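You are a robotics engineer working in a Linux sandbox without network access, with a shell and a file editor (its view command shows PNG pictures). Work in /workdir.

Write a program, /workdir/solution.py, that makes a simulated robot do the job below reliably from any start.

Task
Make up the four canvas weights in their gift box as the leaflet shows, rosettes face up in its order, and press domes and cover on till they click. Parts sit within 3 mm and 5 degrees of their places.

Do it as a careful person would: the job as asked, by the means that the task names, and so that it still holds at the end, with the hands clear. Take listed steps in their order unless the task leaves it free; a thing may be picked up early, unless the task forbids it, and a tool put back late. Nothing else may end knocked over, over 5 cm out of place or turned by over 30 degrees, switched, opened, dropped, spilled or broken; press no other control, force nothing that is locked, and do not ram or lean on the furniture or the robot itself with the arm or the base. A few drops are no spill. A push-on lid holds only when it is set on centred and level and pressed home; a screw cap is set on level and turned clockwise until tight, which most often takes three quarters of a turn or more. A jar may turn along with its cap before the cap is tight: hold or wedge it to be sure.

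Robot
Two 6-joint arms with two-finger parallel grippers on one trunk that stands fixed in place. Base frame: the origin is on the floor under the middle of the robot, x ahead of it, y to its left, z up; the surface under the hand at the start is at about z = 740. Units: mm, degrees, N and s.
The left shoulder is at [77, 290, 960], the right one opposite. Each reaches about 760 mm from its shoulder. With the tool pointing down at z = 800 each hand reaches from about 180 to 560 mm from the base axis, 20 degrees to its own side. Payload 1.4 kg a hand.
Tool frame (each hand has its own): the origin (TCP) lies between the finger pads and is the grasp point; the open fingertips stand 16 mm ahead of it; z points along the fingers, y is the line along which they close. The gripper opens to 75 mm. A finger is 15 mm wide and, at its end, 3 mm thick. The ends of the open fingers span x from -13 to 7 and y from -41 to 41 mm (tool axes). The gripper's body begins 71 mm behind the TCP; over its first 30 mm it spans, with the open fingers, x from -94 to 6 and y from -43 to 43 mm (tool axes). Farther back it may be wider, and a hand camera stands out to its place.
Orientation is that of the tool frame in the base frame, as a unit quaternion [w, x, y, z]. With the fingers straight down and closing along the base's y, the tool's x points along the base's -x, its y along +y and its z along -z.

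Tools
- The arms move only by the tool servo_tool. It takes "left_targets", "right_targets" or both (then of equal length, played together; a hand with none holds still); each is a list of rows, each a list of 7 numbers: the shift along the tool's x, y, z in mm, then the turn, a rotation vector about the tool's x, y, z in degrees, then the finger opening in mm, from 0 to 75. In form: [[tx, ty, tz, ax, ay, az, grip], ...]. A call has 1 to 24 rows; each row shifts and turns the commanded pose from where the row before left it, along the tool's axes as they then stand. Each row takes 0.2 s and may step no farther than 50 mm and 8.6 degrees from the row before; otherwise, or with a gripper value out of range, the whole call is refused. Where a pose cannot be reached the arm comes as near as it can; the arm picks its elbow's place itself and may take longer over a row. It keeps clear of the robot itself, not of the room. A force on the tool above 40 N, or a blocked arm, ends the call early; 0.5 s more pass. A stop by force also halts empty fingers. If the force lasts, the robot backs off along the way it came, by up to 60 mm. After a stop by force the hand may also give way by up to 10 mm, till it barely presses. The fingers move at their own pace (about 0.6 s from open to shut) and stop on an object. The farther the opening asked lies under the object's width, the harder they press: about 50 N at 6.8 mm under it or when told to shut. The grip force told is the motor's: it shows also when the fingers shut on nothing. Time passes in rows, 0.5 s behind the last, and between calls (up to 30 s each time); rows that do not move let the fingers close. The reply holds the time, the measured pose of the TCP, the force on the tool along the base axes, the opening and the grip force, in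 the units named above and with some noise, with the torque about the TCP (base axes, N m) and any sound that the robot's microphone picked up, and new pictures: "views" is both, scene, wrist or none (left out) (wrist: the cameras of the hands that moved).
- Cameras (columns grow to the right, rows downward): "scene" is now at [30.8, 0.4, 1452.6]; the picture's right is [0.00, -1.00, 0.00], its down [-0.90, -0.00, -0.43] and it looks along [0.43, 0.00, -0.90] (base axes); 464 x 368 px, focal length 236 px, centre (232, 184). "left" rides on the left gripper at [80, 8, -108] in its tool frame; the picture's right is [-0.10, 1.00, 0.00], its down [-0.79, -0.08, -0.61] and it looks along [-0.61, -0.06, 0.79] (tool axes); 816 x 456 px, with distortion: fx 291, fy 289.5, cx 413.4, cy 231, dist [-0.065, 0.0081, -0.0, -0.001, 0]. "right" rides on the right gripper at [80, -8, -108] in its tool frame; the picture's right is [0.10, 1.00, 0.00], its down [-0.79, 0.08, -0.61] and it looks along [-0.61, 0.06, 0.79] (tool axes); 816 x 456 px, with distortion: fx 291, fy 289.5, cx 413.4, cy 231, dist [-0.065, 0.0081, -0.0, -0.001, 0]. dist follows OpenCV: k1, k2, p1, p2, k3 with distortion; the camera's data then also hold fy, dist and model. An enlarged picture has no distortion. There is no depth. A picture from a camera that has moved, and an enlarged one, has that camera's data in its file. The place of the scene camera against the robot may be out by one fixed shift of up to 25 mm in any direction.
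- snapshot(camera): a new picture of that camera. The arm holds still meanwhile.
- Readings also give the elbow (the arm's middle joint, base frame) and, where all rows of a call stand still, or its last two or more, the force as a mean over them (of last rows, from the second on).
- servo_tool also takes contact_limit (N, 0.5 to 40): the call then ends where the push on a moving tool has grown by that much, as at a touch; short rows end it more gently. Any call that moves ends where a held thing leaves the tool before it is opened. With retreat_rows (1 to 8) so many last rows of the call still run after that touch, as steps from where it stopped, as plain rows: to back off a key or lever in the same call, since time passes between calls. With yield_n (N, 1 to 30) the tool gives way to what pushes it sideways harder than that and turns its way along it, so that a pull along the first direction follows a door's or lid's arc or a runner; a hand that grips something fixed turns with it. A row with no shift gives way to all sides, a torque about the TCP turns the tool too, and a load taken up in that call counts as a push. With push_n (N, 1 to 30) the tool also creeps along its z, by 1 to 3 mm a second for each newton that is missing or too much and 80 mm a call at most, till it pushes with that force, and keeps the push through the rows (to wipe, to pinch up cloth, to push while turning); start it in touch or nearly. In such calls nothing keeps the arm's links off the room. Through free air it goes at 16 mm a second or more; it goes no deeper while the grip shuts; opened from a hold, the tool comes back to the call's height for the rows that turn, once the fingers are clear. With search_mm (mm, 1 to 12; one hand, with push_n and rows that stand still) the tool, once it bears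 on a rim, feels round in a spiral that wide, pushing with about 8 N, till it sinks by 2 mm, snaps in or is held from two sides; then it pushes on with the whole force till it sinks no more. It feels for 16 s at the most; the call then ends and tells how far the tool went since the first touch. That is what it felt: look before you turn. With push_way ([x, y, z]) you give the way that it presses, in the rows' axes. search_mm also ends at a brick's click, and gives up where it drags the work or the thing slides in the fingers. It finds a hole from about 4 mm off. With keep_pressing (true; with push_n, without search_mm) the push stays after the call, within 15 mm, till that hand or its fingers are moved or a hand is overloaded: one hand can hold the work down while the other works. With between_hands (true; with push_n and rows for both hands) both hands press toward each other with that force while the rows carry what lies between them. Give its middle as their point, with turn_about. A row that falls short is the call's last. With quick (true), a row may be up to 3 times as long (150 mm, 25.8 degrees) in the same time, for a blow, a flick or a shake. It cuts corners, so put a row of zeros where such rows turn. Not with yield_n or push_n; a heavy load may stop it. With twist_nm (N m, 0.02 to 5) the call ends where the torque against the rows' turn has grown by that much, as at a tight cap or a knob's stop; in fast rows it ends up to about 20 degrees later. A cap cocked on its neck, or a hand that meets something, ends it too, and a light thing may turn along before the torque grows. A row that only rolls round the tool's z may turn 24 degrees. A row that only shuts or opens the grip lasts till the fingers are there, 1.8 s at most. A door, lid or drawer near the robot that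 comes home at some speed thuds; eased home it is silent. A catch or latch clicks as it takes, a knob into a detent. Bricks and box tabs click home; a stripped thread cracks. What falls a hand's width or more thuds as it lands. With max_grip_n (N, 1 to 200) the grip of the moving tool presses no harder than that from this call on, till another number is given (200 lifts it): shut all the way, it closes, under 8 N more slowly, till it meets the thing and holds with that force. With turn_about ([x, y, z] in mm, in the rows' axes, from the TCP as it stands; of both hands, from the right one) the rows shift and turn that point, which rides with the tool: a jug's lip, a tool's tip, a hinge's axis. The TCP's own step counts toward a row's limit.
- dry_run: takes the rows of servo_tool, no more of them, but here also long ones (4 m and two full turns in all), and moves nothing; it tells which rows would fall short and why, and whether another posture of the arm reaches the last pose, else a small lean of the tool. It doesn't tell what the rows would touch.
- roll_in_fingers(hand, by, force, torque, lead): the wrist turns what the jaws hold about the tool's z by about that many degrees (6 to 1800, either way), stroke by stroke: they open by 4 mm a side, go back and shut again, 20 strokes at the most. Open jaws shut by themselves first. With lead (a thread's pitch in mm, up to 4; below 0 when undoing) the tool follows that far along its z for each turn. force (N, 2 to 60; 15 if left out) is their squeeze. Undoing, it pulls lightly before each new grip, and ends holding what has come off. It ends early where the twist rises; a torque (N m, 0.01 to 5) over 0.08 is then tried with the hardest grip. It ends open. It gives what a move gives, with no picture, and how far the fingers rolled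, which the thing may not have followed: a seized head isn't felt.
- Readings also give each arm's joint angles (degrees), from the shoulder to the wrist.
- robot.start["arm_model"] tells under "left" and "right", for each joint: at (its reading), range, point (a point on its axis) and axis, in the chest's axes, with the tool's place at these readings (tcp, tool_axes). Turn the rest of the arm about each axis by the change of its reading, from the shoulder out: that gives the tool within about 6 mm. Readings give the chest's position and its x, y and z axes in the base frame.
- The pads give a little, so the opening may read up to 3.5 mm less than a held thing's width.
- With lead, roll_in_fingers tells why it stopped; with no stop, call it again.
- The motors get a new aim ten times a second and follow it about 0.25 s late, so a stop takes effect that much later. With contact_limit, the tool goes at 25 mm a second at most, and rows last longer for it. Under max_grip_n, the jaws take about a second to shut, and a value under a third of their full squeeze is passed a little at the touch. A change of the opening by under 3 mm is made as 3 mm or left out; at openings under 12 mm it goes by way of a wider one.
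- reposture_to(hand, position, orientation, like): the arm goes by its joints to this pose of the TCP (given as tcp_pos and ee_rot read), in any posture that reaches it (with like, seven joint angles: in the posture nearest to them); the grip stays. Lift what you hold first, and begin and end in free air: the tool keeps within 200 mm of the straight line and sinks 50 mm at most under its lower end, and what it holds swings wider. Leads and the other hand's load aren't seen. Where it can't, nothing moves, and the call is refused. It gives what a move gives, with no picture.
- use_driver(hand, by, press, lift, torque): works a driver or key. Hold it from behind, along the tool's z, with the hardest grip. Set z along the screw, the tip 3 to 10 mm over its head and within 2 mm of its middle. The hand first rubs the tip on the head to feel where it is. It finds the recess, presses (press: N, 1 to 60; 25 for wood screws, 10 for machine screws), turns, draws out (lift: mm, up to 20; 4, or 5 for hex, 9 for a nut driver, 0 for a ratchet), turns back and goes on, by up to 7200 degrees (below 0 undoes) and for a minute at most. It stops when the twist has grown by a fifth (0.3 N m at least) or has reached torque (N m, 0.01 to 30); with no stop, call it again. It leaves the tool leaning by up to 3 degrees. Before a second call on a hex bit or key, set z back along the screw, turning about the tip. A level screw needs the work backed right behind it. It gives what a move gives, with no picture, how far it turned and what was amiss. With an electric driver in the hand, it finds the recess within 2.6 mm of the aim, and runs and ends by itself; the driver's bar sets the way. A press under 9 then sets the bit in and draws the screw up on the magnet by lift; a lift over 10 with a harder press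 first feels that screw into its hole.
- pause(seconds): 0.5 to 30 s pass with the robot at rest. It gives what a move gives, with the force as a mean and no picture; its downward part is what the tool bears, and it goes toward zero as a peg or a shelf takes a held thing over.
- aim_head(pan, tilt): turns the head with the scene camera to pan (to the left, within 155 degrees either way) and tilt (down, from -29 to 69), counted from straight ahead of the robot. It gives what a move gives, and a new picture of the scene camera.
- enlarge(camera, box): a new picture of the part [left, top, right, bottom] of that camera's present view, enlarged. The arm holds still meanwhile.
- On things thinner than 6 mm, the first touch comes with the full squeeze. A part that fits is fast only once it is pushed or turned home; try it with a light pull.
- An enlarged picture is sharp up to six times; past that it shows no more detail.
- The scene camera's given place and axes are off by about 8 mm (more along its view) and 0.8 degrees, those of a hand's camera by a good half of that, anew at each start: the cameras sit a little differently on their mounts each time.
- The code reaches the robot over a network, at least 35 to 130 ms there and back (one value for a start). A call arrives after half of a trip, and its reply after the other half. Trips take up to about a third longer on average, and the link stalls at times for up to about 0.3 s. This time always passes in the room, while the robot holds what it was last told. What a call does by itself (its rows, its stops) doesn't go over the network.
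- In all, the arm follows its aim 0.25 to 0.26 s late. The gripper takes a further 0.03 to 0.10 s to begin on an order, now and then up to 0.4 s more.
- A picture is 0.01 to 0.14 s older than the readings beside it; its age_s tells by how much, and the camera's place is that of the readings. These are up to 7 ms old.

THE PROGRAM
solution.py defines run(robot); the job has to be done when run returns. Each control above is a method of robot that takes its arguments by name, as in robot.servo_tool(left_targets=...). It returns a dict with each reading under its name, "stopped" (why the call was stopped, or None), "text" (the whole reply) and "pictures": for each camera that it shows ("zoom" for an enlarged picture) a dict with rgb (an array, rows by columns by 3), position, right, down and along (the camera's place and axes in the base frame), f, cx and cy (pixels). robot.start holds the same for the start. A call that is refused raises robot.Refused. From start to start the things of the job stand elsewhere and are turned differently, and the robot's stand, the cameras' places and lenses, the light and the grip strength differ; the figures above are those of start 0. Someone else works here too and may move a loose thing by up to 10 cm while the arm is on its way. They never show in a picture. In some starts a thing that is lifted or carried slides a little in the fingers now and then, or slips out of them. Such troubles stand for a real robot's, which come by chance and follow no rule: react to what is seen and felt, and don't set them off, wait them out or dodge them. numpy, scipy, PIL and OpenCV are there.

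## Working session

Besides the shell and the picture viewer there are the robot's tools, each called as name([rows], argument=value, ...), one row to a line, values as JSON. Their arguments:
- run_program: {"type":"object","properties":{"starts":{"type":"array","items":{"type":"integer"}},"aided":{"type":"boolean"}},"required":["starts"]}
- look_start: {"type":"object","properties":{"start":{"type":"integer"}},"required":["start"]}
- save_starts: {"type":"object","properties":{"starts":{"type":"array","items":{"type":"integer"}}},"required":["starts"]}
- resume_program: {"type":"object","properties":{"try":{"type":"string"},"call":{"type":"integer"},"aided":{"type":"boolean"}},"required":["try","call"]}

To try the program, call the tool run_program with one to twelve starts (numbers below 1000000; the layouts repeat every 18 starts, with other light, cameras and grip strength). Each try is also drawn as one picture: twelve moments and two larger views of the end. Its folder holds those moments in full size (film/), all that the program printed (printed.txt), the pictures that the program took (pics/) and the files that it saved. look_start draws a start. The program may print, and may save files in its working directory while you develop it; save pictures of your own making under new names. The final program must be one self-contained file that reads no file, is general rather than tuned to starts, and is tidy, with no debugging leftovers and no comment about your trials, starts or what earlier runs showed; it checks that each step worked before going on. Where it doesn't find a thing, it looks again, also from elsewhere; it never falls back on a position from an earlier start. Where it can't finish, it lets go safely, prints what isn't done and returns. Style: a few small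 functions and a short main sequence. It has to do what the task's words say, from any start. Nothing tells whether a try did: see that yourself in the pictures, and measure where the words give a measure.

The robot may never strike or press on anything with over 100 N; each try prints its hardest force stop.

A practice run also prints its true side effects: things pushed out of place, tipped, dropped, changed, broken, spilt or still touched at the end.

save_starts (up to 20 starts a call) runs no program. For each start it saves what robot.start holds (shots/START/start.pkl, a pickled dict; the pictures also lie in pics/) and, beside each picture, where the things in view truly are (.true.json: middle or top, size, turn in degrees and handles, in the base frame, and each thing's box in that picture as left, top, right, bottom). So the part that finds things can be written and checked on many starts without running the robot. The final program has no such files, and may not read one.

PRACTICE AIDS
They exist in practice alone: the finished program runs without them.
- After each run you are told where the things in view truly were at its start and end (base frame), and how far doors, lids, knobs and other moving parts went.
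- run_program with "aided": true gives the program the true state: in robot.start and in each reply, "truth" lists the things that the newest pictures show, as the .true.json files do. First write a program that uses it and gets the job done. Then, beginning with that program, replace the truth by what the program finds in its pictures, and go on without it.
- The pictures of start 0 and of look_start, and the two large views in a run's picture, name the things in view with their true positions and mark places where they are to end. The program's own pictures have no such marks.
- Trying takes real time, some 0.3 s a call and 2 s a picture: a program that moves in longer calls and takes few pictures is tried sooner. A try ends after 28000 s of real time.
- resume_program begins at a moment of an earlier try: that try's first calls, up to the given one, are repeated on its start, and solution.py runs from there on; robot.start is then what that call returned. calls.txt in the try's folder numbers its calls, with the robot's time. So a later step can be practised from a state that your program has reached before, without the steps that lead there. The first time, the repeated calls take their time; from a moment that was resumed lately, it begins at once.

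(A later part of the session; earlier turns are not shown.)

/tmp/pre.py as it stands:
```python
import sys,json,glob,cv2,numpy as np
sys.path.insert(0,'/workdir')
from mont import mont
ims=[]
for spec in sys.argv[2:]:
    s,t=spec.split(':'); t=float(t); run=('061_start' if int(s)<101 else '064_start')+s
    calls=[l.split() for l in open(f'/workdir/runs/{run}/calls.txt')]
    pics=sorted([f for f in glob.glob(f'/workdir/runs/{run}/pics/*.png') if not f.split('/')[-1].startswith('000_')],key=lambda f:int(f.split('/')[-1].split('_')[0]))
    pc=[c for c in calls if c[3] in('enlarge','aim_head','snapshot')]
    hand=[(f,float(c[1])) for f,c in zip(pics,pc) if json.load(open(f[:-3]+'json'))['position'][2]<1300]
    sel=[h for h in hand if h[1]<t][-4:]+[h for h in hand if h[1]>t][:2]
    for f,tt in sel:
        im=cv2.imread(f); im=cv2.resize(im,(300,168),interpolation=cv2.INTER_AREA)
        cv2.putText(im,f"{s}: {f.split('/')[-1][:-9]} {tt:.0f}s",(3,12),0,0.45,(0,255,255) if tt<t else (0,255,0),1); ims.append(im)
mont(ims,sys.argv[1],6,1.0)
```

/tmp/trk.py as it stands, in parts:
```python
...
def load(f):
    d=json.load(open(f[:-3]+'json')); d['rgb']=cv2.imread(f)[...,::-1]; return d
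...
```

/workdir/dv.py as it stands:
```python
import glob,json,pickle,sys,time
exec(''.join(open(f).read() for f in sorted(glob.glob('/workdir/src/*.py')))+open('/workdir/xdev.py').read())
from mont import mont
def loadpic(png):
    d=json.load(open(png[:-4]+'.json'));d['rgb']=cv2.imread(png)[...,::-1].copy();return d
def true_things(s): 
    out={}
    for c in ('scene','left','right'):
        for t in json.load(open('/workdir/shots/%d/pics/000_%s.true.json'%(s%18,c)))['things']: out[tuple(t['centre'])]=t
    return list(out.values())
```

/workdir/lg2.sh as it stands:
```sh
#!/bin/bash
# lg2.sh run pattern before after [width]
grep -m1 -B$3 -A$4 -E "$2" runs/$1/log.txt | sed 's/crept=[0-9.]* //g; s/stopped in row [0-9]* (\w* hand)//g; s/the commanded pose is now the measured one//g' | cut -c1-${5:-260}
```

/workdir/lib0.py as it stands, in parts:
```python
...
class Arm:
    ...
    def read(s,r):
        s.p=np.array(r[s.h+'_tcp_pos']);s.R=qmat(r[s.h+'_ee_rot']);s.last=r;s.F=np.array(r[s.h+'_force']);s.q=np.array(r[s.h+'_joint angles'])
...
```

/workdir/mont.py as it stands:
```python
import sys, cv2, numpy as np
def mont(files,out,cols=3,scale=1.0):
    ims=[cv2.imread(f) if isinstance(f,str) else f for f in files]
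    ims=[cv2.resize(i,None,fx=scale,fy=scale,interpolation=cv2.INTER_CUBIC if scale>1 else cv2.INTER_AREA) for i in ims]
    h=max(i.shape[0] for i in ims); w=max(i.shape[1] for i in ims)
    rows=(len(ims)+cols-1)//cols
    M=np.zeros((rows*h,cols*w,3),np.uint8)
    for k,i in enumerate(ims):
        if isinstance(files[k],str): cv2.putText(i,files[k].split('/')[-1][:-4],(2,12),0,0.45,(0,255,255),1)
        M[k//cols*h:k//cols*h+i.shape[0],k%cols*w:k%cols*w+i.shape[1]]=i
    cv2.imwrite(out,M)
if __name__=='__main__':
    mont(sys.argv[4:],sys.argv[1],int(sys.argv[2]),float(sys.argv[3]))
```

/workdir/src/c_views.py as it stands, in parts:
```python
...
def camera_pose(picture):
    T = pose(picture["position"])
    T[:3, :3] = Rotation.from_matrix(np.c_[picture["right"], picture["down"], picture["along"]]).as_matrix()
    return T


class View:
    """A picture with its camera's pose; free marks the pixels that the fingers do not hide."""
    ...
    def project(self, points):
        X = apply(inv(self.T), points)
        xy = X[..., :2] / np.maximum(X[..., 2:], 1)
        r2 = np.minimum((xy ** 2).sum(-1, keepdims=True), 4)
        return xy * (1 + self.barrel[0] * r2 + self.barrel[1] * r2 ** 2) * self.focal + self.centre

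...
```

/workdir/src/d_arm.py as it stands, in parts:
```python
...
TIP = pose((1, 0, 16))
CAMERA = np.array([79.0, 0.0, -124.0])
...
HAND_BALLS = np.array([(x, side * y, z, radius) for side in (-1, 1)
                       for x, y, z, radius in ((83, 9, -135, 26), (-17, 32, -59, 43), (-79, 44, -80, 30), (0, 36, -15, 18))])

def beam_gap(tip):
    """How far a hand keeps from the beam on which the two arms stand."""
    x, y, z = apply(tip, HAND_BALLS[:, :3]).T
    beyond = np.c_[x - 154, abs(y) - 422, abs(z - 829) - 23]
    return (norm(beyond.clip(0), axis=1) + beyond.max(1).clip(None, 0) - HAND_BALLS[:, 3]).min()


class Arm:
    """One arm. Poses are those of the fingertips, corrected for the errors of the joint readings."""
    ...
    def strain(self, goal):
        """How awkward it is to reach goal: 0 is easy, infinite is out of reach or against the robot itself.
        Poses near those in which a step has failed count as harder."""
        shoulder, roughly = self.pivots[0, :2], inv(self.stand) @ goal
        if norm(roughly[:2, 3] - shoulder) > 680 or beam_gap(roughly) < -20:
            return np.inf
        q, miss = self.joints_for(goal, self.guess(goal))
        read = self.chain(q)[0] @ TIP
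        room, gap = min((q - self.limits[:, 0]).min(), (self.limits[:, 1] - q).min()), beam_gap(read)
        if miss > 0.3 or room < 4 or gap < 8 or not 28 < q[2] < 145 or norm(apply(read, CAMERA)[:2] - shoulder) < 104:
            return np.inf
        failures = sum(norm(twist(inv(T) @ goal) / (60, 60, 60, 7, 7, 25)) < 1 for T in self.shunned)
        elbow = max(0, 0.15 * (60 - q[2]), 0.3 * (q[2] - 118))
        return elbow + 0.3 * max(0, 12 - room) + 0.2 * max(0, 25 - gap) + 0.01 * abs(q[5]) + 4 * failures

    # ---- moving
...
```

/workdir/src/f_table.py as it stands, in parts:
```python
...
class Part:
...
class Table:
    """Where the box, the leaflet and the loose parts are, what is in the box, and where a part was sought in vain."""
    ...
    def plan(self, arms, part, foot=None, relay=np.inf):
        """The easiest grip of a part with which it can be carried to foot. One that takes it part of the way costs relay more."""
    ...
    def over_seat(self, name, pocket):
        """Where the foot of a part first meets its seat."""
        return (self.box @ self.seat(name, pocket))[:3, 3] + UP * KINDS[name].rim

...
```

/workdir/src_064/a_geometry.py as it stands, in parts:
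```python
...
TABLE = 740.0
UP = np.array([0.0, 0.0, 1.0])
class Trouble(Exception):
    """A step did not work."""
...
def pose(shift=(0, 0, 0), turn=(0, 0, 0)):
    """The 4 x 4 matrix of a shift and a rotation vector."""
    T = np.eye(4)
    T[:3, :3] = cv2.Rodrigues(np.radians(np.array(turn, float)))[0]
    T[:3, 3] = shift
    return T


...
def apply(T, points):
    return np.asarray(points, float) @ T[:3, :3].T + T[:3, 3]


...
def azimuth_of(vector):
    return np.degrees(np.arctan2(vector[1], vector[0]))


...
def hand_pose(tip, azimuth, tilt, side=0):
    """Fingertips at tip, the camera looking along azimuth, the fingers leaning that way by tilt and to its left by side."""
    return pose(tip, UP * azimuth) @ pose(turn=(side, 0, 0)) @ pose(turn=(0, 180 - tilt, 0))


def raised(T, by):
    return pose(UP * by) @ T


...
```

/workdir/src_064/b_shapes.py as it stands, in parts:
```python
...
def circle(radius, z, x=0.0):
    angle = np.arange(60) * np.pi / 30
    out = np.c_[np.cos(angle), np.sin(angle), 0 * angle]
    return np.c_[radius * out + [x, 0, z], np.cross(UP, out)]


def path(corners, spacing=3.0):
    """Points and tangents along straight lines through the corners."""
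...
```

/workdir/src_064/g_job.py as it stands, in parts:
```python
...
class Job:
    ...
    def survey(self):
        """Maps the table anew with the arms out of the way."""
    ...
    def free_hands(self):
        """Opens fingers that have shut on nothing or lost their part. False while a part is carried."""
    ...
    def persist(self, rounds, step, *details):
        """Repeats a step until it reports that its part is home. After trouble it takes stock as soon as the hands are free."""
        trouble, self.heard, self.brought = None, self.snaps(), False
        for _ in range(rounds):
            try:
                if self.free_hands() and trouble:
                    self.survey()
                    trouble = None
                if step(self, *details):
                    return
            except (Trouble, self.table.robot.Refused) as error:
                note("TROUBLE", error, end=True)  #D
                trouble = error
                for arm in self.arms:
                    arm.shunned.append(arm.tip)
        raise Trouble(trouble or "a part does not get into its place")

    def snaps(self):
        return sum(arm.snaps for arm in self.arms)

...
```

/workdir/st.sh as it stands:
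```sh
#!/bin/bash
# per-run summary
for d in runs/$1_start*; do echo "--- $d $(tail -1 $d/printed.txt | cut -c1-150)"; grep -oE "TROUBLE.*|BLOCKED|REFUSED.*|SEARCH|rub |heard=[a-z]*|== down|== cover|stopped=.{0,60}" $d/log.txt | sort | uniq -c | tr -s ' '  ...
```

```bash
cd /workdir && (time python3 m_plan2.py) > /tmp/plan_before.txt 2>&1; python3 - <<'EOF'
def sub(p,old,new):
    s=open(p).read(); assert s.count(old)==1,(p,old,s.count(old)); open(p,'w').write(s.replace(old,new))
sub('src/d_arm.py','''

def beam_gap(tip):
    """How far a hand keeps from the beam on which the two arms stand."""
    x, y, z = apply(tip, HAND_BALLS[:, :3]).T
    beyond = np.c_[x - 154, abs(y) - 422, abs(z - 829) - 23]
    return (norm(beyond.clip(0), axis=1) + beyond.max(1).clip(None, 0) - HAND_BALLS[:, 3]).min()
''','''SIGHT_BALLS = np.linspace((*CAMERA, 0), (0, 0, 0, 24), 16)


def beam_gap(tip, balls=HAND_BALLS):
    """How far a hand, or its camera's view of the fingertips, keeps from the beam on which the two arms stand."""
    x, y, z = apply(tip, balls[:, :3]).T
    beyond = np.c_[x - 154, abs(y) - 422, abs(z - 829) - 23]
    return (norm(beyond.clip(0), axis=1) + beyond.max(1).clip(None, 0) - balls[:, 3]).min()
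''')
sub('src/d_arm.py','''        Poses near those in which a step has failed count as harder."""''','''        Poses near those in which a step has failed count as harder, and so do those in which the beam hides the work."""''')
sub('src/d_arm.py','''        return elbow + 0.3 * max(0, 12 - room) + 0.2 * max(0, 25 - gap) + 0.01 * abs(q[5]) + 4 * failures
''','''        hidden = beam_gap(roughly, SIGHT_BALLS) < 0
        return elbow + 0.3 * max(0, 12 - room) + 0.2 * max(0, 25 - gap) + 0.01 * abs(q[5]) + 4 * failures + 8 * hidden
''')
EOF
(time python3 m_plan2.py) > /tmp/plan_after.txt 2>&1; cat /tmp/plan_before.txt; diff /tmp/plan_before.txt /tmp/plan_after.txt | grep '^>' | sed 's/|[0-9]*s$//' > /tmp/a.txt; diff <(sed 's/|[0-9]*s$//' /tmp/plan_before.txt) <(sed 's/|[0-9]*s$//' /tmp/plan_after.txt)
```

```text
 0 box [373.  23.]| l-24:5 l-12:1 l-24:6 r-12:3 | l0:0 l-12:1 l0:0 r-12:3 | r20:2 r0:1 r0:0 r0:0 | l0:0 l0:2 r0:0 |16s
 1 box [536. -84.]| r28:4 l35:6 l41:8 r0:2 | l41:4 r28:3 l41:5 r10:2 | r35:4 r20:3 r35:4 r20:2 | l28:3 r20:3 r0:2 |40s
 2 box [465. -37.]| l-12:2 l0:1 r0:2 r0:1 | l0:1 l28:3 l28:3 l35:4 | r20:2 r0:1 r0:1 r0:0 | l0:1 r-12:2 r0:1 |20s
 3 box [455.  81.]| l0:0 l-12:2 l0:1 l0:1 | l0:1 l0:1 l0:1 l0:2 | r41:4 r28:3 r20:2 r10:2 | l0:0 l20:2 r20:3 |18s
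 4 box [495. 144.]| l0:0 l20:3 l0:1 l0:1 | l0:1 l28:3 l0:1 l0:1 | r28:18 l28:3 r35:4 r28:3 | l0:1 r41:6 r35:5 |27s
 5 box [421.  65.]| l-12:1 l0:0 l0:0 r0:0 | l0:0 l0:2 l-24:3 l0:1 | r35:4 r20:2 r20:2 r0:0 | l0:1 r20:2 r-24:4 |20s
 6 box [430.   9.]| l0:1 l0:0 r10:1 r0:1 | l-24:4 l0:0 l28:3 r20:3 | r20:2 r0:1 r20:2 r0:1 | l0:0 l0:0 r-12:2 |16s
 7 box [469.  62.]| l0:0 l0:2 l-12:2 r0:1 | l0:1 l0:1 l0:1 r0:1 | r41:4 r28:3 r28:3 r10:1 | l0:0 l0:2 r20:2 |19s
 8 box [455. 126.]| l0:1 l0:0 l0:0 l0:1 | l28:3 l-12:2 l0:0 l-12:2 | l41:6 l20:3 r28:3 r20:2 | l0:0 l28:4 r28:3 |30s
 9 box [452. 115.]| l0:0 l-12:2 l0:1 l-12:2 | l0:1 l0:1 l28:3 l20:2 | r41:5 r35:4 r35:4 r20:2 | l0:0 l20:2 r28:4 |24s
10 box [387. -13.]| l20:2 l-12:2 r-12:4 r0:0 | l0:0 l0:0 l10:1 r0:0 | r0:1 r0:0 r0:0 r0:0 | l0:1 r-12:2 r-32:5 |13s
11 box [437. -51.]| l-24:4 l0:1 r0:0 r0:0 | l35:4 l0:1 l20:2 r0:1 | r0:2 r0:1 r0:1 r0:0 | l10:1 r0:2 r10:2 |16s
12 box [395.  43.]| l0:0 l-12:1 l20:2 r28:4 | l0:3 l28:4 l0:0 l10:2 | r10:2 r0:1 r10:2 r0:1 | r0:1 r0:1 r0:2 |19s
13 box [340. -67.]| l-24:3 l0:0 r0:1 r0:0 | l0:0 l0:0 l10:1 l20:2 | r0:0 r-12:2 r0:0 r-12:1 | l0:0 r-32:5 r0:1 |13s
14 box [463.  42.]| l-12:2 l41:7 l0:1 r0:1 | l0:0 l0:1 l0:1 r0:1 | r35:4 r28:3 r20:2 r0:1 | l0:1 r28:4 r20:2 |22s
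15 box [415.  11.]| l0:0 r20:3 l0:1 r0:0 | l-12:3 l20:2 l0:1 r0:0 | r20:2 r10:1 r20:3 r0:1 | r20:3 r-24:4 r0:0 |13s
16 box [361. 135.]| l-12:1 l-32:5 l-24:6 l-24:4 | l0:2 l0:0 l0:0 l0:0 | r35:4 l0:2 r20:2 r0:1 | l-12:1 l-12:3 l0:1 |18s
17 box [413. 135.]| l0:0 l20:4 l-12:2 l0:0 | l0:2 l0:0 l0:1 l28:3 | r20:2 r20:2 r35:4 l35:4 | r0:2 l0:1 r41:6 |14s

real	1m40.183s
user	3m10.612s
sys	0m0.112s
20,22c20,22
< real	1m40.183s
< user	3m10.612s
< sys	0m0.112s
---
> real	1m42.364s
> user	3m14.712s
> sys	0m0.152s
```

```bash
cd /workdir && python3 /tmp/pre.py /tmp/p103.jpg 103:783.7 103:820 103:864.7 && cat > /tmp/c103.py <<'EOF'
import sys; sys.path.insert(0,'/workdir')
from dv import *
print([(t['name'],t['centre']) for t in true_things(13) if 'dome' in t['name']])
run='064_start103'
calls=[l.split() for l in open(f'/workdir/runs/{run}/calls.txt')]
pics=sorted([f for f in glob.glob(f'/workdir/runs/{run}/pics/*.png') if not f.split('/')[-1].startswith('000_')],key=lambda f:int(f.split('/')[-1].split('_')[0]))
pc=[c for c in calls if c[3] in('enlarge','aim_head','snapshot')]
for f,c in zip(pics,pc):
    d=json.load(open(f[:-3]+'json'))
    if 755<float(c[1])<900 and d['position'][2]<1300: print(f[-12:],c[1],d['position'],np.round(d['along'],2))
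EOF
python3 /tmp/c103.py
```

```text
[('gold-rimmed dome', [246.0, -86.0, 749.0]), ('gold-rimmed dome', [523.0, -277.0, 749.0]), ('gold-rimmed dome', [204.0, -270.0, 749.0])]
652_zoom.png 772.8 [151.1, -153.9, 923.6] [ 0.4  0.1 -0.9]
669_zoom.png 809.2 [121.9, -136.7, 911.1] [ 0.6 -0.1 -0.8]
686_zoom.png 846.8 [315.1, -107.8, 926.1] [ 0.1  0.7 -0.7]
701_zoom.png 885.5 [186.7, -275.0, 908.3] [ 0.2  0.1 -1. ]
710_zoom.png 893.1 [184.2, -278.3, 877.6] [ 0.2  0.1 -1. ]
714_zoom.png 897.7 [183.7, -279.4, 892.3] [ 0.2  0.1 -1. ]
```

View /tmp/p103.jpg

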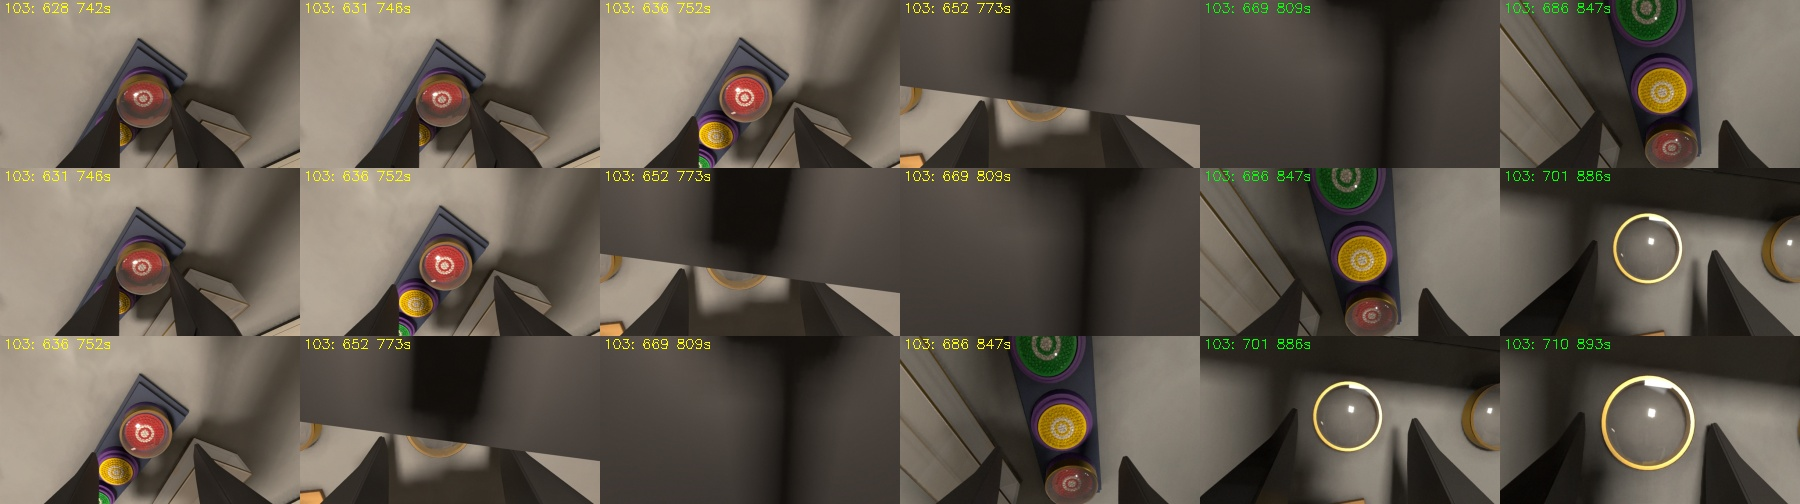

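```bash
cd /workdir && cat > /tmp/c103b.py <<'EOF'
import sys; sys.path.insert(0,'/workdir')
from dv import *
import dv
class R: start=pickle.load(open('shots/13/start.pkl','rb'))
arms=[Arm(R,'left'),Arm(R,'right')]
run='064_start103'
calls=[l.split() for l in open(f'/workdir/runs/{run}/calls.txt')]
pics=sorted([f for f in glob.glob(f'/workdir/runs/{run}/pics/*.png') if not f.split('/')[-1].startswith('000_')],key=lambda f:int(f.split('/')[-1].split('_')[0]))
pc=[c for c in calls if c[3] in('enlarge','aim_head','snapshot')]
for f,c in zip(pics,pc):
    d=json.load(open(f[:-3]+'json'))
    if d['position'][2]<1300:
        best=None
        for a in arms:
            tip=camera_pose(d)@inv(camera_pose(a.lens))@a.first_read@TIP
        g=beam_gap(tip,SIGHT_BALLS)
        if g<25: print(f[-12:],c[1],tip[:3,3],'sight gap',round(g,1),'at grip',round(beam_gap(raised(tip,744-tip[2,3]),SIGHT_BALLS),1))
tb=Table.__new__(Table);tb.placed=[];tb.leaflet=None;tb.loose=[];tb.box=pose((340,-67,TABLE),UP*-89)
for x,y in product((185,200,215,230),(-120,-150,-180,-270)):
    p=Part('dome',pose((x,y,TABLE)));tb.loose=[p]
    pl=tb.plan(arms,p,tb.over_seat('dome',-28),relay=15)
    print((x,y),pl.arm and pl.arm.side,round(pl.cost,1),pl.tilt,round(pl.azimuth),round(beam_gap(hand_pose((x,y,743),pl.azimuth,pl.tilt),SIGHT_BALLS),1))
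EOF
python3 /tmp/c103b.py
```

```text
652_zoom.png 772.8 [ 193.8 -146.9  783.2] sight gap 6.8 at grip 1.9
669_zoom.png 809.2 [ 192.  -144.5  782.2] sight gap -9.6 at grip -18.5
846_zoom.png 1109.8 [ 183.5 -144.6  768.8] sight gap 2.5 at grip 1.4
852_zoom.png 1115.7 [ 182.  -145.1  737.7] sight gap -0.6 at grip -0.3
856_zoom.png 1120.2 [ 184.8 -144.   753.1] sight gap 2.0 at grip 1.6
(185, -120) right 3.6 -24 10 8.2
(185, -150) right 4.0 -32 5 16.4
(185, -180) right 3.9 -32 14 16.4
(185, -270) right 6.5 -32 13 16.4
(200, -120) right 3.0 -24 22 23.8
(200, -150) right 3.0 -24 17 23.5
(200, -180) right 3.8 -24 26 24.1
(200, -270) right 5.3 -32 12 31.3
(215, -120) right 2.9 -24 34 39.6
(215, -150) right 2.8 -24 44 40.6
(215, -180) right 2.8 -24 38 39.9
(215, -270) right 4.1 -32 11 46.2
(230, -120) right 1.2 -12 47 42.9
(230, -150) right 2.4 -12 41 40.3
(230, -180) right 2.8 -24 35 54.7
(230, -270) right 3.8 -32 10 60.9
```

```bash
cd /workdir && python3 - <<'EOF'
def sub(p,old,new):
    s=open(p).read(); assert s.count(old)==1,(p,old,s.count(old)); open(p,'w').write(s.replace(old,new))
sub('src/d_arm.py','''        hidden = beam_gap(roughly, SIGHT_BALLS) < 0
        return elbow + 0.3 * max(0, 12 - room) + 0.2 * max(0, 25 - gap) + 0.01 * abs(q[5]) + 4 * failures + 8 * hidden
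''','''        hidden = max(0, 14 - beam_gap(roughly, SIGHT_BALLS))
        return elbow + 0.3 * max(0, 12 - room) + 0.2 * max(0, 25 - gap) + 0.5 * hidden + 0.01 * abs(q[5]) + 4 * failures
''')
EOF
python3 /tmp/c103b.py | tail -16; python3 mont.py /tmp/p103b.jpg 3 0.6 runs/064_start103/pics/{846,852,856}_zoom.png; python3 m_plan2.py > /tmp/plan_after.txt 2>&1;  diff <(sed 's/|[0-9]*s$//' /tmp/plan_before.txt | head -18) <(sed 's/|[0-9]*s$//' /tmp/plan_after.txt)
```

```text
(185, -120) right 4.0 -32 10 16.4
(185, -150) right 4.0 -32 5 16.4
(185, -180) right 3.9 -32 14 16.4
(185, -270) right 6.5 -32 13 16.4
(200, -120) right 3.0 -24 22 23.8
(200, -150) right 3.0 -24 17 23.5
(200, -180) right 3.8 -24 26 24.1
(200, -270) right 5.3 -32 12 31.3
(215, -120) right 2.9 -24 34 39.6
(215, -150) right 2.8 -24 44 40.6
(215, -180) right 2.8 -24 38 39.9
(215, -270) right 4.1 -32 11 46.2
(230, -120) right 1.2 -12 47 42.9
(230, -150) right 2.4 -12 41 40.3
(230, -180) right 2.8 -24 35 54.7
(230, -270) right 3.8 -32 10 60.9
11c11
< 10 box [387. -13.]| l20:2 l-12:2 r-12:4 r0:0 | l0:0 l0:0 l10:1 r0:0 | r0:1 r0:0 r0:0 r0:0 | l0:1 r-12:2 r-32:5 
---
> 10 box [387. -13.]| l20:2 l-12:2 r-24:4 r0:0 | l0:0 l0:0 l10:1 r0:0 | r0:1 r0:0 r0:0 r0:0 | l0:1 r-12:2 r-32:5 
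```

View /tmp/p103b.jpg

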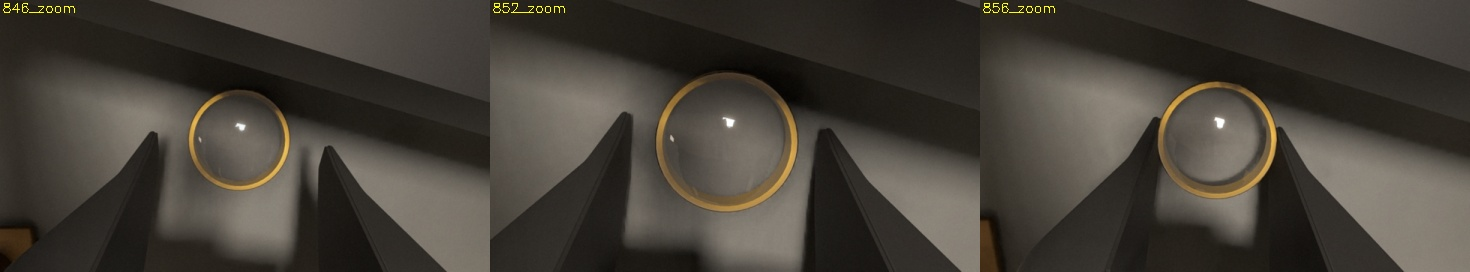

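```bash
cd /workdir && cat > /tmp/c103c.py <<'EOF'
import sys; sys.path.insert(0,'/workdir')
from dv import *
class R: start=pickle.load(open('shots/13/start.pkl','rb'))
a=Arm(R,'right')
for k in (652,669,846,852,856,701,710):
    d=loadpic(f'runs/064_start103/pics/{k}_zoom.png')
    tip=camera_pose(d)@inv(camera_pose(a.lens))@a.first_read@TIP
    print(k,'cam',d['position'],'tip',tip[:3,3],'CAMERA',apply(tip,CAMERA),'tilt',round(np.degrees(np.arctan2(-tip[2,0],-tip[2,2]))),'az',round(azimuth_of(-tip[:3,0])))
    v=View(d); im=d['rgb'][...,::-1].copy()
    for z,c in((852,(0,0,255)),(806,(0,255,0))):
        for u in v.project([(154,y,z) for y in range(-400,0,3)]): cv2.circle(im,(int(u[0]),int(u[1])),2,c,-1)
    cv2.imwrite(f'/tmp/b{k}.png',im)
EOF
python3 /tmp/c103c.py; python3 mont.py /tmp/p103c.jpg 3 0.6 /tmp/b{652,669,846,852,701,710}.png
```

```text
652 cam [151.1, -153.9, 923.6] tip [ 193.8 -146.9  783.2] CAMERA [ 150.9 -146.1  923.8] tilt -16 az 2
669 cam [121.9, -136.7, 911.1] tip [ 192.  -144.5  782.2] CAMERA [ 123.7 -129.1  911.5] tilt -4 az -13
846 cam [155.1, -167.6, 911.1] tip [ 183.5 -144.6  768.8] CAMERA [ 153.9 -159.9  912. ] tilt -20 az 11
852 cam [153.4, -169.1, 879.8] tip [ 182.  -145.1  737.7] CAMERA [ 152.2 -161.4  880.8] tilt -20 az 12
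856 cam [154.9, -169.0, 894.8] tip [ 184.8 -144.   753.1] CAMERA [ 153.7 -161.3  895.8] tilt -19 az 12
701 cam [186.7, -275.0, 908.3] tip [ 200.6 -261.9  762.6] CAMERA [ 186.8 -267.2  908.9] tilt -27 az 2
710 cam [184.2, -278.3, 877.6] tip [ 200.5 -265.2  732.2] CAMERA [ 184.2 -270.5  878.2] tilt -26 az 3
```

View /tmp/p103c.jpg

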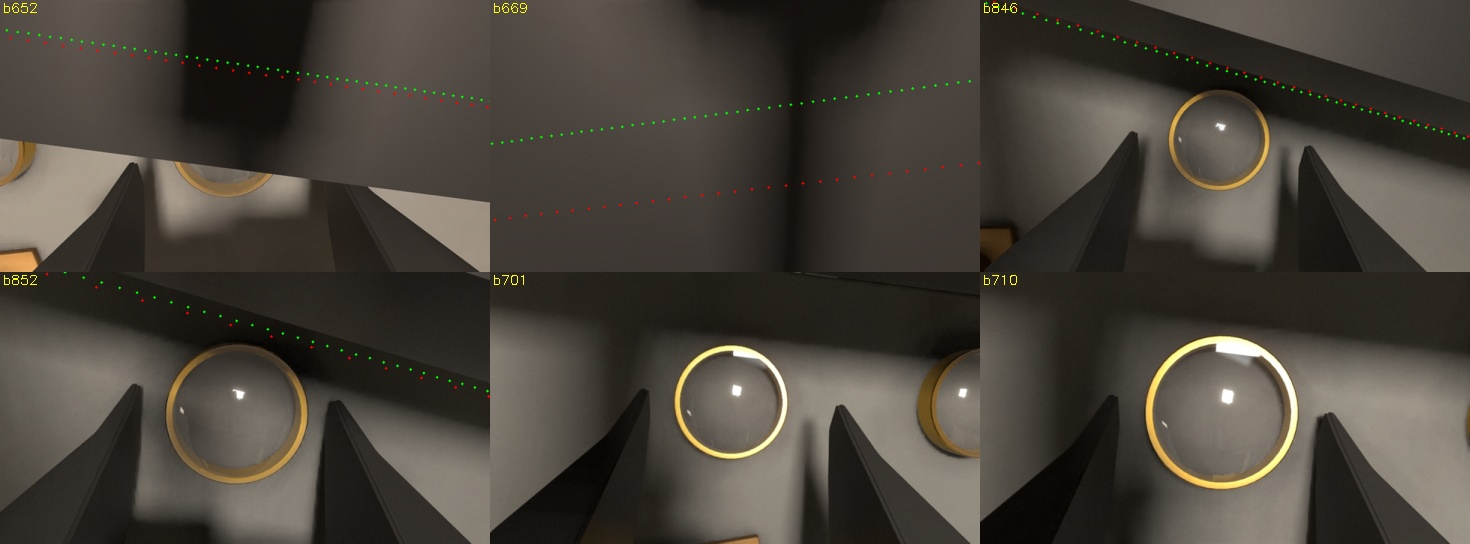

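```bash
cd /workdir && python3 - <<'EOF'
def sub(p,old,new):
    s=open(p).read(); assert s.count(old)==1,(p,old,s.count(old)); open(p,'w').write(s.replace(old,new))
sub('src/g_job.py','''        trouble, self.heard, self.brought = None, self.snaps(), False
        for _ in range(rounds):
            try:
                if self.free_hands() and trouble:
                    self.survey()
                    trouble = None
''','''        troubles, unsure, self.heard, self.brought = [], False, self.snaps(), False
        for _ in range(rounds):
            try:
                if self.free_hands() and unsure:
                    self.survey()
                    unsure = False
''')
sub('src/g_job.py','''                trouble = error
                for arm in self.arms:
                    arm.shunned.append(arm.tip)
        raise Trouble(trouble or "a part does not get into its place")
''','''                troubles, unsure = [*troubles, str(error)], True
                for arm in self.arms:
                    arm.shunned.append(arm.tip)
        raise Trouble("; ".join(dict.fromkeys(troubles)) or "a part does not get into its place")
''')
EOF
./build.sh xdev.py && diff -r src_064 src | head -120
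```

```text
diff -r src_064/c_views.py src/c_views.py
64a65,67
>     def lightness(self, points, percentile):
>         return np.percentile(sample(self.image, self.project(points)[None]).sum(2), percentile)
> 
diff -r src_064/d_arm.py src/d_arm.py
14a15
> SIGHT_BALLS = np.linspace((*CAMERA, 0), (0, 0, 0, 24), 16)
17,19c18,20
< def beam_gap(tip):
<     """How far a hand keeps from the beam on which the two arms stand."""
<     x, y, z = apply(tip, HAND_BALLS[:, :3]).T
---
> def beam_gap(tip, balls=HAND_BALLS):
>     """How far a hand, or its camera's view of the fingertips, keeps from the beam on which the two arms stand."""
>     x, y, z = apply(tip, balls[:, :3]).T
21c22
<     return (norm(beyond.clip(0), axis=1) + beyond.max(1).clip(None, 0) - HAND_BALLS[:, 3]).min()
---
>     return (norm(beyond.clip(0), axis=1) + beyond.max(1).clip(None, 0) - balls[:, 3]).min()
91c92
<         Poses near those in which a step has failed count as harder."""
---
>         Poses near those in which a step has failed count as harder, and so do those in which the beam hides the work."""
102c103,104
<         return elbow + 0.3 * max(0, 12 - room) + 0.2 * max(0, 25 - gap) + 0.01 * abs(q[5]) + 4 * failures
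---
>         hidden = max(0, 14 - beam_gap(roughly, SIGHT_BALLS))
>         return elbow + 0.3 * max(0, 12 - room) + 0.2 * max(0, 25 - gap) + 0.5 * hidden + 0.01 * abs(q[5]) + 4 * failures
213c215
<         """Opens the fingers a little and draws them back."""
---
>         """Opens the fingers a little and draws them back. If they are wedged in something, they give way first."""
214a217,219
>         if self.width < self.opening - 3:
>             note("WEDGED", self.width, end=True)  #D
>             self.grip(max(0, self.width - 3.5))
diff -r src_064/f_table.py src/f_table.py
105a106
>         """The leaflet stands behind the box and is lighter than the table in front of it. It may be beyond the chart."""
107,108c108,112
<         found = chart.peaks(score * (chart.ground[..., 0] > self.box[0, 3] + 60), 0.3, 0, yaws)
<         self.leaflet = found[0][1] if found else None
---
>         self.leaflet = None
>         for _, T in chart.peaks(score * (chart.ground[..., 0] > self.box[0, 3] + 60), 0.3, 0, yaws)[:1]:
>             bare, front, sheet = (apply(T, path([(x, -200, 0), (x, 200, 0)])[:, :3]) for x in (-16, -6, 6))
>             if chart.tinted("grey", bare) > 0.25 and chart.lightness(sheet, 50) > 1.2 * chart.lightness(front, 80):
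>                 self.leaflet = T
diff -r src_064/g_job.py src/g_job.py
196c196
<         trouble, self.heard, self.brought = None, self.snaps(), False
---
>         troubles, unsure, self.heard, self.brought = [], False, self.snaps(), False
199c199
<                 if self.free_hands() and trouble:
---
>                 if self.free_hands() and unsure:
201c201
<                     trouble = None
---
>                     unsure = False
206c206
<                 trouble = error
---
>                 troubles, unsure = [*troubles, str(error)], True
209c209
<         raise Trouble(trouble or "a part does not get into its place")
---
>         raise Trouble("; ".join(dict.fromkeys(troubles)) or "a part does not get into its place")
diff -r src_064/i_round.py src/i_round.py
79c79,80
<         if norm(miss[:2]) < kind.play + 0.1 * attempt and miss[2] < 0.6 + 0.2 * attempt:
---
>         fingers_in_shell = part.name == "slug" and miss[2] < -0.7 - 0.1 * attempt
>         if norm(miss[:2]) < kind.play + 0.1 * attempt and miss[2] < 0.6 + 0.2 * attempt and not fingers_in_shell:
```

run_program(starts=[109,103,102,71])

```text
start 109: the program ran to its end; ended at 1300 s after 909 calls; force stops 0; side effects: none; picture: runs/066_start109/film.png
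truly, at the start (base frame, mm): gift box base middle [536.0, -84.0, 748.0], turned -88.0 degrees; weight shell middle [557.0, 154.0, 750.0], turned 49.0 degrees; steel slug middle [658.0, 101.0, 746.0], turned -34.0 degrees; rosette disc middle [651.0, -354.0, 757.0], turned -99.0 degrees; weight shell middle [401.0, 164.0, 750.0], turned -78.0 degrees; steel slug middle [671.0, 189.0, 746.0], turned -20.0 degrees; rosette disc middle [594.0, -273.0, 757.0], turned -99.0 degrees; weight shell middle [473.0, 163.0, 750.0], turned -90.0 degrees; steel slug middle [358.0, 84.0, 746.0], turned -113.0 degrees; rosette disc middle [663.0, -285.0, 757.0], turned -99.0 degrees; weight shell middle [393.0, 13.0, 750.0], turned -68.0 degrees; steel slug middle [436.0, 102.0, 746.0], turned -95.0 degrees; rosette disc middle [582.0, -342.0, 757.0], turned -99.0 degrees; gold-rimmed dome middle [353.0, -91.0, 749.0], turned 27.0 degrees; gold-rimmed dome middle [368.0, -351.0, 749.0], turned -161.0 degrees; gold-rimmed dome middle [420.0, -227.0, 749.0], turned -160.0 degrees
truly, at the end (base frame, mm): gift box base middle [537.0, -83.0, 748.0], turned -89.0 degrees; weight shell middle [538.0, -111.0, 760.0], turned 13.0 degrees; steel slug middle [537.0, -55.0, 760.0], turned -82.0 degrees; rosette disc middle [535.0, 0.0, 769.0], turned -35.0 degrees; weight shell middle [536.0, -55.0, 760.0], turned -73.0 degrees; steel slug middle [535.0, 0.0, 760.0], turned -53.0 degrees; rosette disc middle [537.0, -55.0, 769.0], turned -45.0 degrees; weight shell middle [535.0, 0.0, 760.0], turned -105.0 degrees; steel slug middle [539.0, -167.0, 760.0], turned -117.0 degrees; rosette disc middle [537.0, -111.0, 769.0], turned -34.0 degrees; weight shell middle [539.0, -167.0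, 760.0], turned -153.0 degrees; steel slug middle [537.0, -111.0, 760.0], turned -91.0 degrees; rosette disc middle [539.0, -167.0, 769.0], turned -36.0 degrees; gold-rimmed dome middle [535.0, 0.0, 775.0], turned 31.0 degrees; gold-rimmed dome middle [538.0, -111.0, 775.0], turned 122.0 degrees; gold-rimmed dome middle [536.0, -55.0, 775.0], turned -72.0 degrees
The box is made up and closed.

start 103: the program ran to its end; ended at 1071 s after 787 calls; force stops 0; side effects: none; picture: runs/066_start103/film.png
truly, at the start (base frame, mm): gift box base middle [340.0, -67.0, 748.0], turned -88.0 degrees; weight shell middle [211.0, 152.0, 750.0], turned -82.0 degrees; steel slug middle [341.0, 183.0, 746.0], turned 94.0 degrees; rosette disc middle [377.0, -317.0, 757.0], turned -75.0 degrees; weight shell middle [363.0, 106.0, 750.0], turned 97.0 degrees; steel slug middle [531.0, 96.0, 746.0], turned -117.0 degrees; rosette disc middle [292.0, -267.0, 757.0], turned -75.0 degrees; weight shell middle [288.0, 104.0, 750.0], turned -18.0 degrees; steel slug middle [449.0, 217.0, 746.0], turned 141.0 degrees; rosette disc middle [359.0, -249.0, 757.0], turned -75.0 degrees; weight shell middle [248.0, 6.0, 750.0], turned 146.0 degrees; steel slug middle [435.0, 100.0, 746.0], turned 50.0 degrees; rosette disc middle [310.0, -335.0, 757.0], turned -75.0 degrees; gold-rimmed dome middle [246.0, -86.0, 749.0], turned 156.0 degrees; gold-rimmed dome middle [523.0, -277.0, 749.0], turned 71.0 degrees; gold-rimmed dome middle [204.0, -270.0, 749.0], turned -125.0 degrees
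truly, at the end (base frame, mm): gift box base middle [339.0, -67.0, 748.0], turned -88.0 degrees; weight shell middle [336.0, 17.0, 760.0], turned -109.0 degrees; steel slug middle [338.0, -39.0, 760.0], turned 65.0 degrees; rosette disc middle [336.0, 17.0, 769.0], turned -17.0 degrees; weight shell middle [338.0, -39.0, 760.0], turned 79.0 degrees; steel slug middle [340.0, -151.0, 760.0], turned -152.0 degrees; rosette disc middle [337.0, -39.0, 769.0], turned 8.0 degrees; weight shell middle [339.0, -95.0, 760.0], turned -11.0 degrees; steel slug middle [336.0, 17.0, 760.0], turned 106.0 degrees; rosette disc middle [339.0, -95.0, 769.0], turned -30.0 degrees; weight shell middle [341.0, -151.0, 760.0], turned -108.0 degrees; steel slug middle [340.0, -95.0, 760.0], turned 101.0 degrees; rosette disc middle [340.0, -151.0, 769.0], turned -4.0 degrees; gold-rimmed dome middle [336.0, 17.0, 775.0], turned 175.0 degrees; gold-rimmed dome middle [341.0, -151.0, 775.0], turned -143.0 degrees; gold-rimmed dome middle [339.0, -95.0, 775.0], turned 168.0 degrees
The box is made up and closed.

start 102: the program ran to its end; ended at 1141 s after 900 calls; force stops 0; side effects: none; picture: runs/066_start102/film.png
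truly, at the start (base frame, mm): gift box base middle [395.0, 43.0, 748.0], turned -48.0 degrees; weight shell middle [304.0, 200.0, 750.0], turned 62.0 degrees; steel slug middle [642.0, 285.0, 746.0], turned 35.0 degrees; rosette disc middle [531.0, -231.0, 757.0], turned -90.0 degrees; weight shell middle [311.0, 277.0, 750.0], turned -83.0 degrees; steel slug middle [382.0, 192.0, 746.0], turned 8.0 degrees; rosette disc middle [460.0, -161.0, 757.0], turned -90.0 degrees; weight shell middle [579.0, 222.0, 750.0], turned 97.0 degrees; steel slug middle [582.0, 294.0, 746.0], turned -41.0 degrees; rosette disc middle [530.0, -161.0, 757.0], turned -90.0 degrees; weight shell middle [380.0, 288.0, 750.0], turned -96.0 degrees; steel slug middle [476.0, 234.0, 746.0], turned -147.0 degrees; rosette disc middle [461.0, -231.0, 757.0], turned -90.0 degrees; gold-rimmed dome middle [337.0, -319.0, 749.0], turned -92.0 degrees; gold-rimmed dome middle [366.0, -248.0, 749.0], turned -86.0 degrees; gold-rimmed dome middle [327.0, -173.0, 749.0], turned -131.0 degrees
truly, at the end (base frame, mm): gift box base middle [394.0, 43.0, 748.0], turned -48.0 degrees; weight shell middle [450.0, -20.0, 760.0], turned -27.0 degrees; steel slug middle [376.0, 64.0, 760.0], turned -16.0 degrees; rosette disc middle [338.0, 105.0, 769.0], turned 3.0 degrees; weight shell middle [375.0, 64.0, 760.0], turned -120.0 degrees; steel slug middle [450.0, -19.0, 760.0], turned -16.0 degrees; rosette disc middle [375.0, 64.0, 769.0], turned -136.0 degrees; weight shell middle [413.0, 22.0, 760.0], turned 65.0 degrees; rosette disc middle [413.0, 22.0, 769.0], turned -18.0 degrees; weight shell middle [338.0, 105.0, 760.0], turned -130.0 degrees; steel slug middle [412.0, 22.0, 760.0],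 turned 153.0 degrees; rosette disc middle [450.0, -20.0, 769.0], turned -155.0 degrees; gold-rimmed dome middle [450.0, -20.0, 775.0], turned -144.0 degrees; gold-rimmed dome middle [375.0, 64.0, 775.0], turned -137.0 degrees; gold-rimmed dome middle [338.0, 105.0, 775.0], turned 168.0 degrees; gold-rimmed dome middle [413.0, 22.0, 775.0], turned -129.0 degrees
The box is made up and closed.

start 71: the program ran to its end; ended at 1219 s after 944 calls; force stops 0; side effects: none; picture: runs/066_start71/film.png
truly, at the start (base frame, mm): gift box base middle [413.0, 135.0, 748.0], turned 56.0 degrees; weight shell middle [380.0, 316.0, 750.0], turned 105.0 degrees; steel slug middle [500.0, 299.0, 746.0], turned -175.0 degrees; rosette disc middle [546.0, -123.0, 757.0], turned -86.0 degrees; weight shell middle [304.0, 354.0, 750.0], turned 175.0 degrees; steel slug middle [610.0, 418.0, 746.0], turned 12.0 degrees; rosette disc middle [471.0, -58.0, 757.0], turned -86.0 degrees; weight shell middle [610.0, 348.0, 750.0], turned 27.0 degrees; steel slug middle [574.0, 274.0, 746.0], turned -72.0 degrees; rosette disc middle [541.0, -53.0, 757.0], turned -86.0 degrees; weight shell middle [376.0, 404.0, 750.0], turned -102.0 degrees; steel slug middle [540.0, 368.0, 746.0], turned -124.0 degrees; rosette disc middle [476.0, -128.0, 757.0], turned -86.0 degrees; gold-rimmed dome middle [350.0, -265.0, 749.0], turned -126.0 degrees; gold-rimmed dome middle [642.0, -68.0, 749.0], turned 180.0 degrees; gold-rimmed dome middle [364.0, -72.0, 749.0], turned 84.0 degrees
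truly, at the end (base frame, mm): gift box base middle [413.0, 135.0, 748.0], turned 56.0 degrees; weight shell middle [366.0, 66.0, 760.0], turned 67.0 degrees; rosette disc middle [365.0, 67.0, 769.0], turned -57.0 degrees; weight shell middle [429.0, 159.0, 760.0], turned -171.0 degrees; steel slug middle [460.0, 204.0, 760.0], turned 31.0 degrees; rosette disc middle [398.0, 113.0, 769.0], turned -70.0 degrees; weight shell middle [397.0, 113.0, 760.0], turned -67.0 degrees; rosette disc middle [429.0, 159.0, 769.0], turned -62.0 degrees; weight shell middle [460.0, 205.0, 760.0], turned -90.0 degrees; steel slug middle [428.0, 159.0, 760.0], turned -2.0 degrees; rosette disc middle [460.0, 205.0, 769.0], turned -10.0 degrees; gold-rimmed dome middle [366.0, 66.0, 775.0], turned -22.0 degrees; gold-rimmed dome middle [429.0, 159.0, 775.0], turned -165.0 degrees; gold-rimmed dome middle [460.0, 205.0, 775.0], turned 175.0 degrees; gold-rimmed dome middle [397.0, 113.0, 775.0], turned -107.0 degrees; box cover middle [413.0, 135.0, 769.0], turned -124.0 degrees
The box is made up and closed.
```

```bash
cd /workdir && ./st.sh 066; for s in 109 103 102 71; do echo "== $s"; grep -c WEDGED runs/066_start$s/log.txt; done; ls runs/066_start109/film | head -20; ls /tmp/*.py
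```

```text
--- runs/066_start102 The box is made up and closed.
 1 == cover; 1 BLOCKED; 1 TROUBLE the left arm stopped: stopped in row 4 (left hand): the held thing left the tool; the commanded pose is now the measured one; 5 heard=snap; 2 rub ; 1 stopped=stopped in row 4 (left hand): the held thing left the tool; ;
--- runs/066_start103 The box is made up and closed.
 1 == cover; 1 BLOCKED; 5 heard=snap;
--- runs/066_start109 The box is made up and closed.
 1 == cover; 3 BLOCKED; 5 heard=snap; 1 rub ;
--- runs/066_start71 The box is made up and closed.
 1 == cover; 2 BLOCKED; 1 TROUBLE the dome part is not where it was; 5 heard=snap; 2 rub ;
== 109
0
== 103
0
== 102
0
== 71
0
00_0s.png
01_38s.png
02_103s.png
03_147s.png
04_207s.png
05_291s.png
06_456s.png
07_626s.png
08_772s.png
09_908s.png
10_1118s.png
11_1300s.png
/tmp/bp.py
/tmp/c103.py
/tmp/c103b.py
/tmp/c103c.py
/tmp/f101.py
/tmp/f4.py
/tmp/h.py
/tmp/old_tail.py
/tmp/pre.py
/tmp/seq.py
/tmp/tips.py
/tmp/trk.py
/tmp/when.py
```

```bash
cd /workdir && cat > /tmp/ends.py <<'EOF'
import sys,glob,cv2,numpy as np
sys.path.insert(0,'/workdir')
from mont import mont
ims=[]
for d in sorted(glob.glob(f'/workdir/runs/{sys.argv[1]}_start*'),key=lambda d:int(d.split('start')[1])):
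    im=cv2.imread(d+'/film.png'); print(d,im.shape)
EOF
python3 /tmp/ends.py 066; ./lg2.sh 066_start102 "TROUBLE" 3 14
```

```text
/workdir/runs/066_start71 (1000, 1280, 3)
/workdir/runs/066_start102 (1000, 1280, 3)
/workdir/runs/066_start103 (1000, 1280, 3)
/workdir/runs/066_start109 (1000, 1280, 3)
54| box=0.75 moved=[-0.7 -0.2 -0.6] RES [0.3 0.8 0.2 -0.8 -0.1] 1.00 1.00
55| == slug 28 left 0.10 0 -7
57| loc=[-2.6 3.0 -0.3] z=-0.31 sup=0.87 looks=1.00 loc=[-0.6 -0.3 -0.2] z=-0.50 sup=0.90 looks=1.00 miss=[0.4 -0.6 -0.6] w=29.10
57| held=[-0.2 -0.1 0.7 0.3] sup=0.93 stopped=: the held thing left the tool;  stopped in row 4 (left ha=the held thing left the tool;  TROUBLE the left arm stopped: : the held thing left the tool; 
57| BOX=[1.1 0.5 -0.2] head=0.82 by=[0.1 0.6 -1.0] map co556,34 re516,-222 ye446,-152 gr516,-152 bl446,-222 do312,-161 do350,-237 do320,-307 do596,-275 sl370,203 sl453,246
57| box=0.73 moved=[1.3 -1.1 -0.0] RES [-0.2 -0.9 -0.1 0.1 -0.3] 0.42 0.00 RES [-1.8 -0.0 5.4 -1.8 18.3] 0.52 0.00 RES [-8.6 2.8 4.3 0.5 8.1] 0.73 0.00
58| == slug 28 left 0.28 0 -7
60| loc=[-3.3 3.3 -0.9] z=-0.92 sup=0.89 looks=1.00 loc=[-0.6 -0.2 -0.1] z=-1.04 sup=0.89 looks=1.00 miss=[0.1 1.3 0.7] w=29.10
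60| held=[-0.3 -0.1 1.0 0.2] sup=0.93 held=[-0.6 0.0 -2.7 -0.1] sup=0.89 box=0.70 moved=[0.7 1.1 -0.2] shell=[-0.2 -0.4] s=0.81 miss=[-3.8 -3.2 10.8]
61| held=[-0.0 -0.0 0.0 0.0] sup=0.95 box=0.73 moved=[0.4 0.3 -0.1] shell=[-0.2 -0.5] s=0.81 miss=[1.0 -1.9 1.7]
62| held=[-0.0 0.0 0.3 -0.9] sup=0.93 box=0.75 moved=[0.5 0.6 0.5] shell=[-0.2 -0.6] s=0.80 miss=[1.7 -2.2 -0.2]
63| held=[1.1 -0.1 -1.7 -0.8] sup=0.94 box=0.77 moved=[-0.3 0.1 0.3] shell=[-0.2 -0.6] s=0.79 miss=[0.4 -1.5 -1.9]
64| held=[0.5 0.0 -0.6 -0.6] sup=0.94 box=0.76 moved=[-0.4 -0.3 -0.6] shell=[-0.4 -0.5] s=0.80 miss=[1.9 -2.0 0.7]
65| held=[-0.5 0.0 0.8 0.5] sup=0.89 box=0.79 moved=[-0.8 -0.0 0.4] shell=[-0.5 -0.6] s=0.81 miss=[-1.9 1.8 -1.5]
66| held=[-0.3 0.0 0.4 0.4] sup=0.93 box=0.80 moved=[1.1 -0.3 0.2] shell=[-0.5 -0.5] s=0.80 miss=[-0.9 -0.4 0.1]
67| box=0.70 moved=[-0.8 -1.4 0.1] RES [1.3 1.2 0.1 -0.7 0.9] 0.48 1.00 RES [-0.8 -1.1 5.5 -14.9 5.8] 0.83 1.00
68| rub [4.3 0.2 0.0] [-3.9 4.9 -6.1] [-2.6 1.2 3.3]
68| box=0.81 moved=[0.1 -0.2 0.1] RES [-0.4 -0.1 -0.0 0.9 -0.5] 1.00 1.00
```

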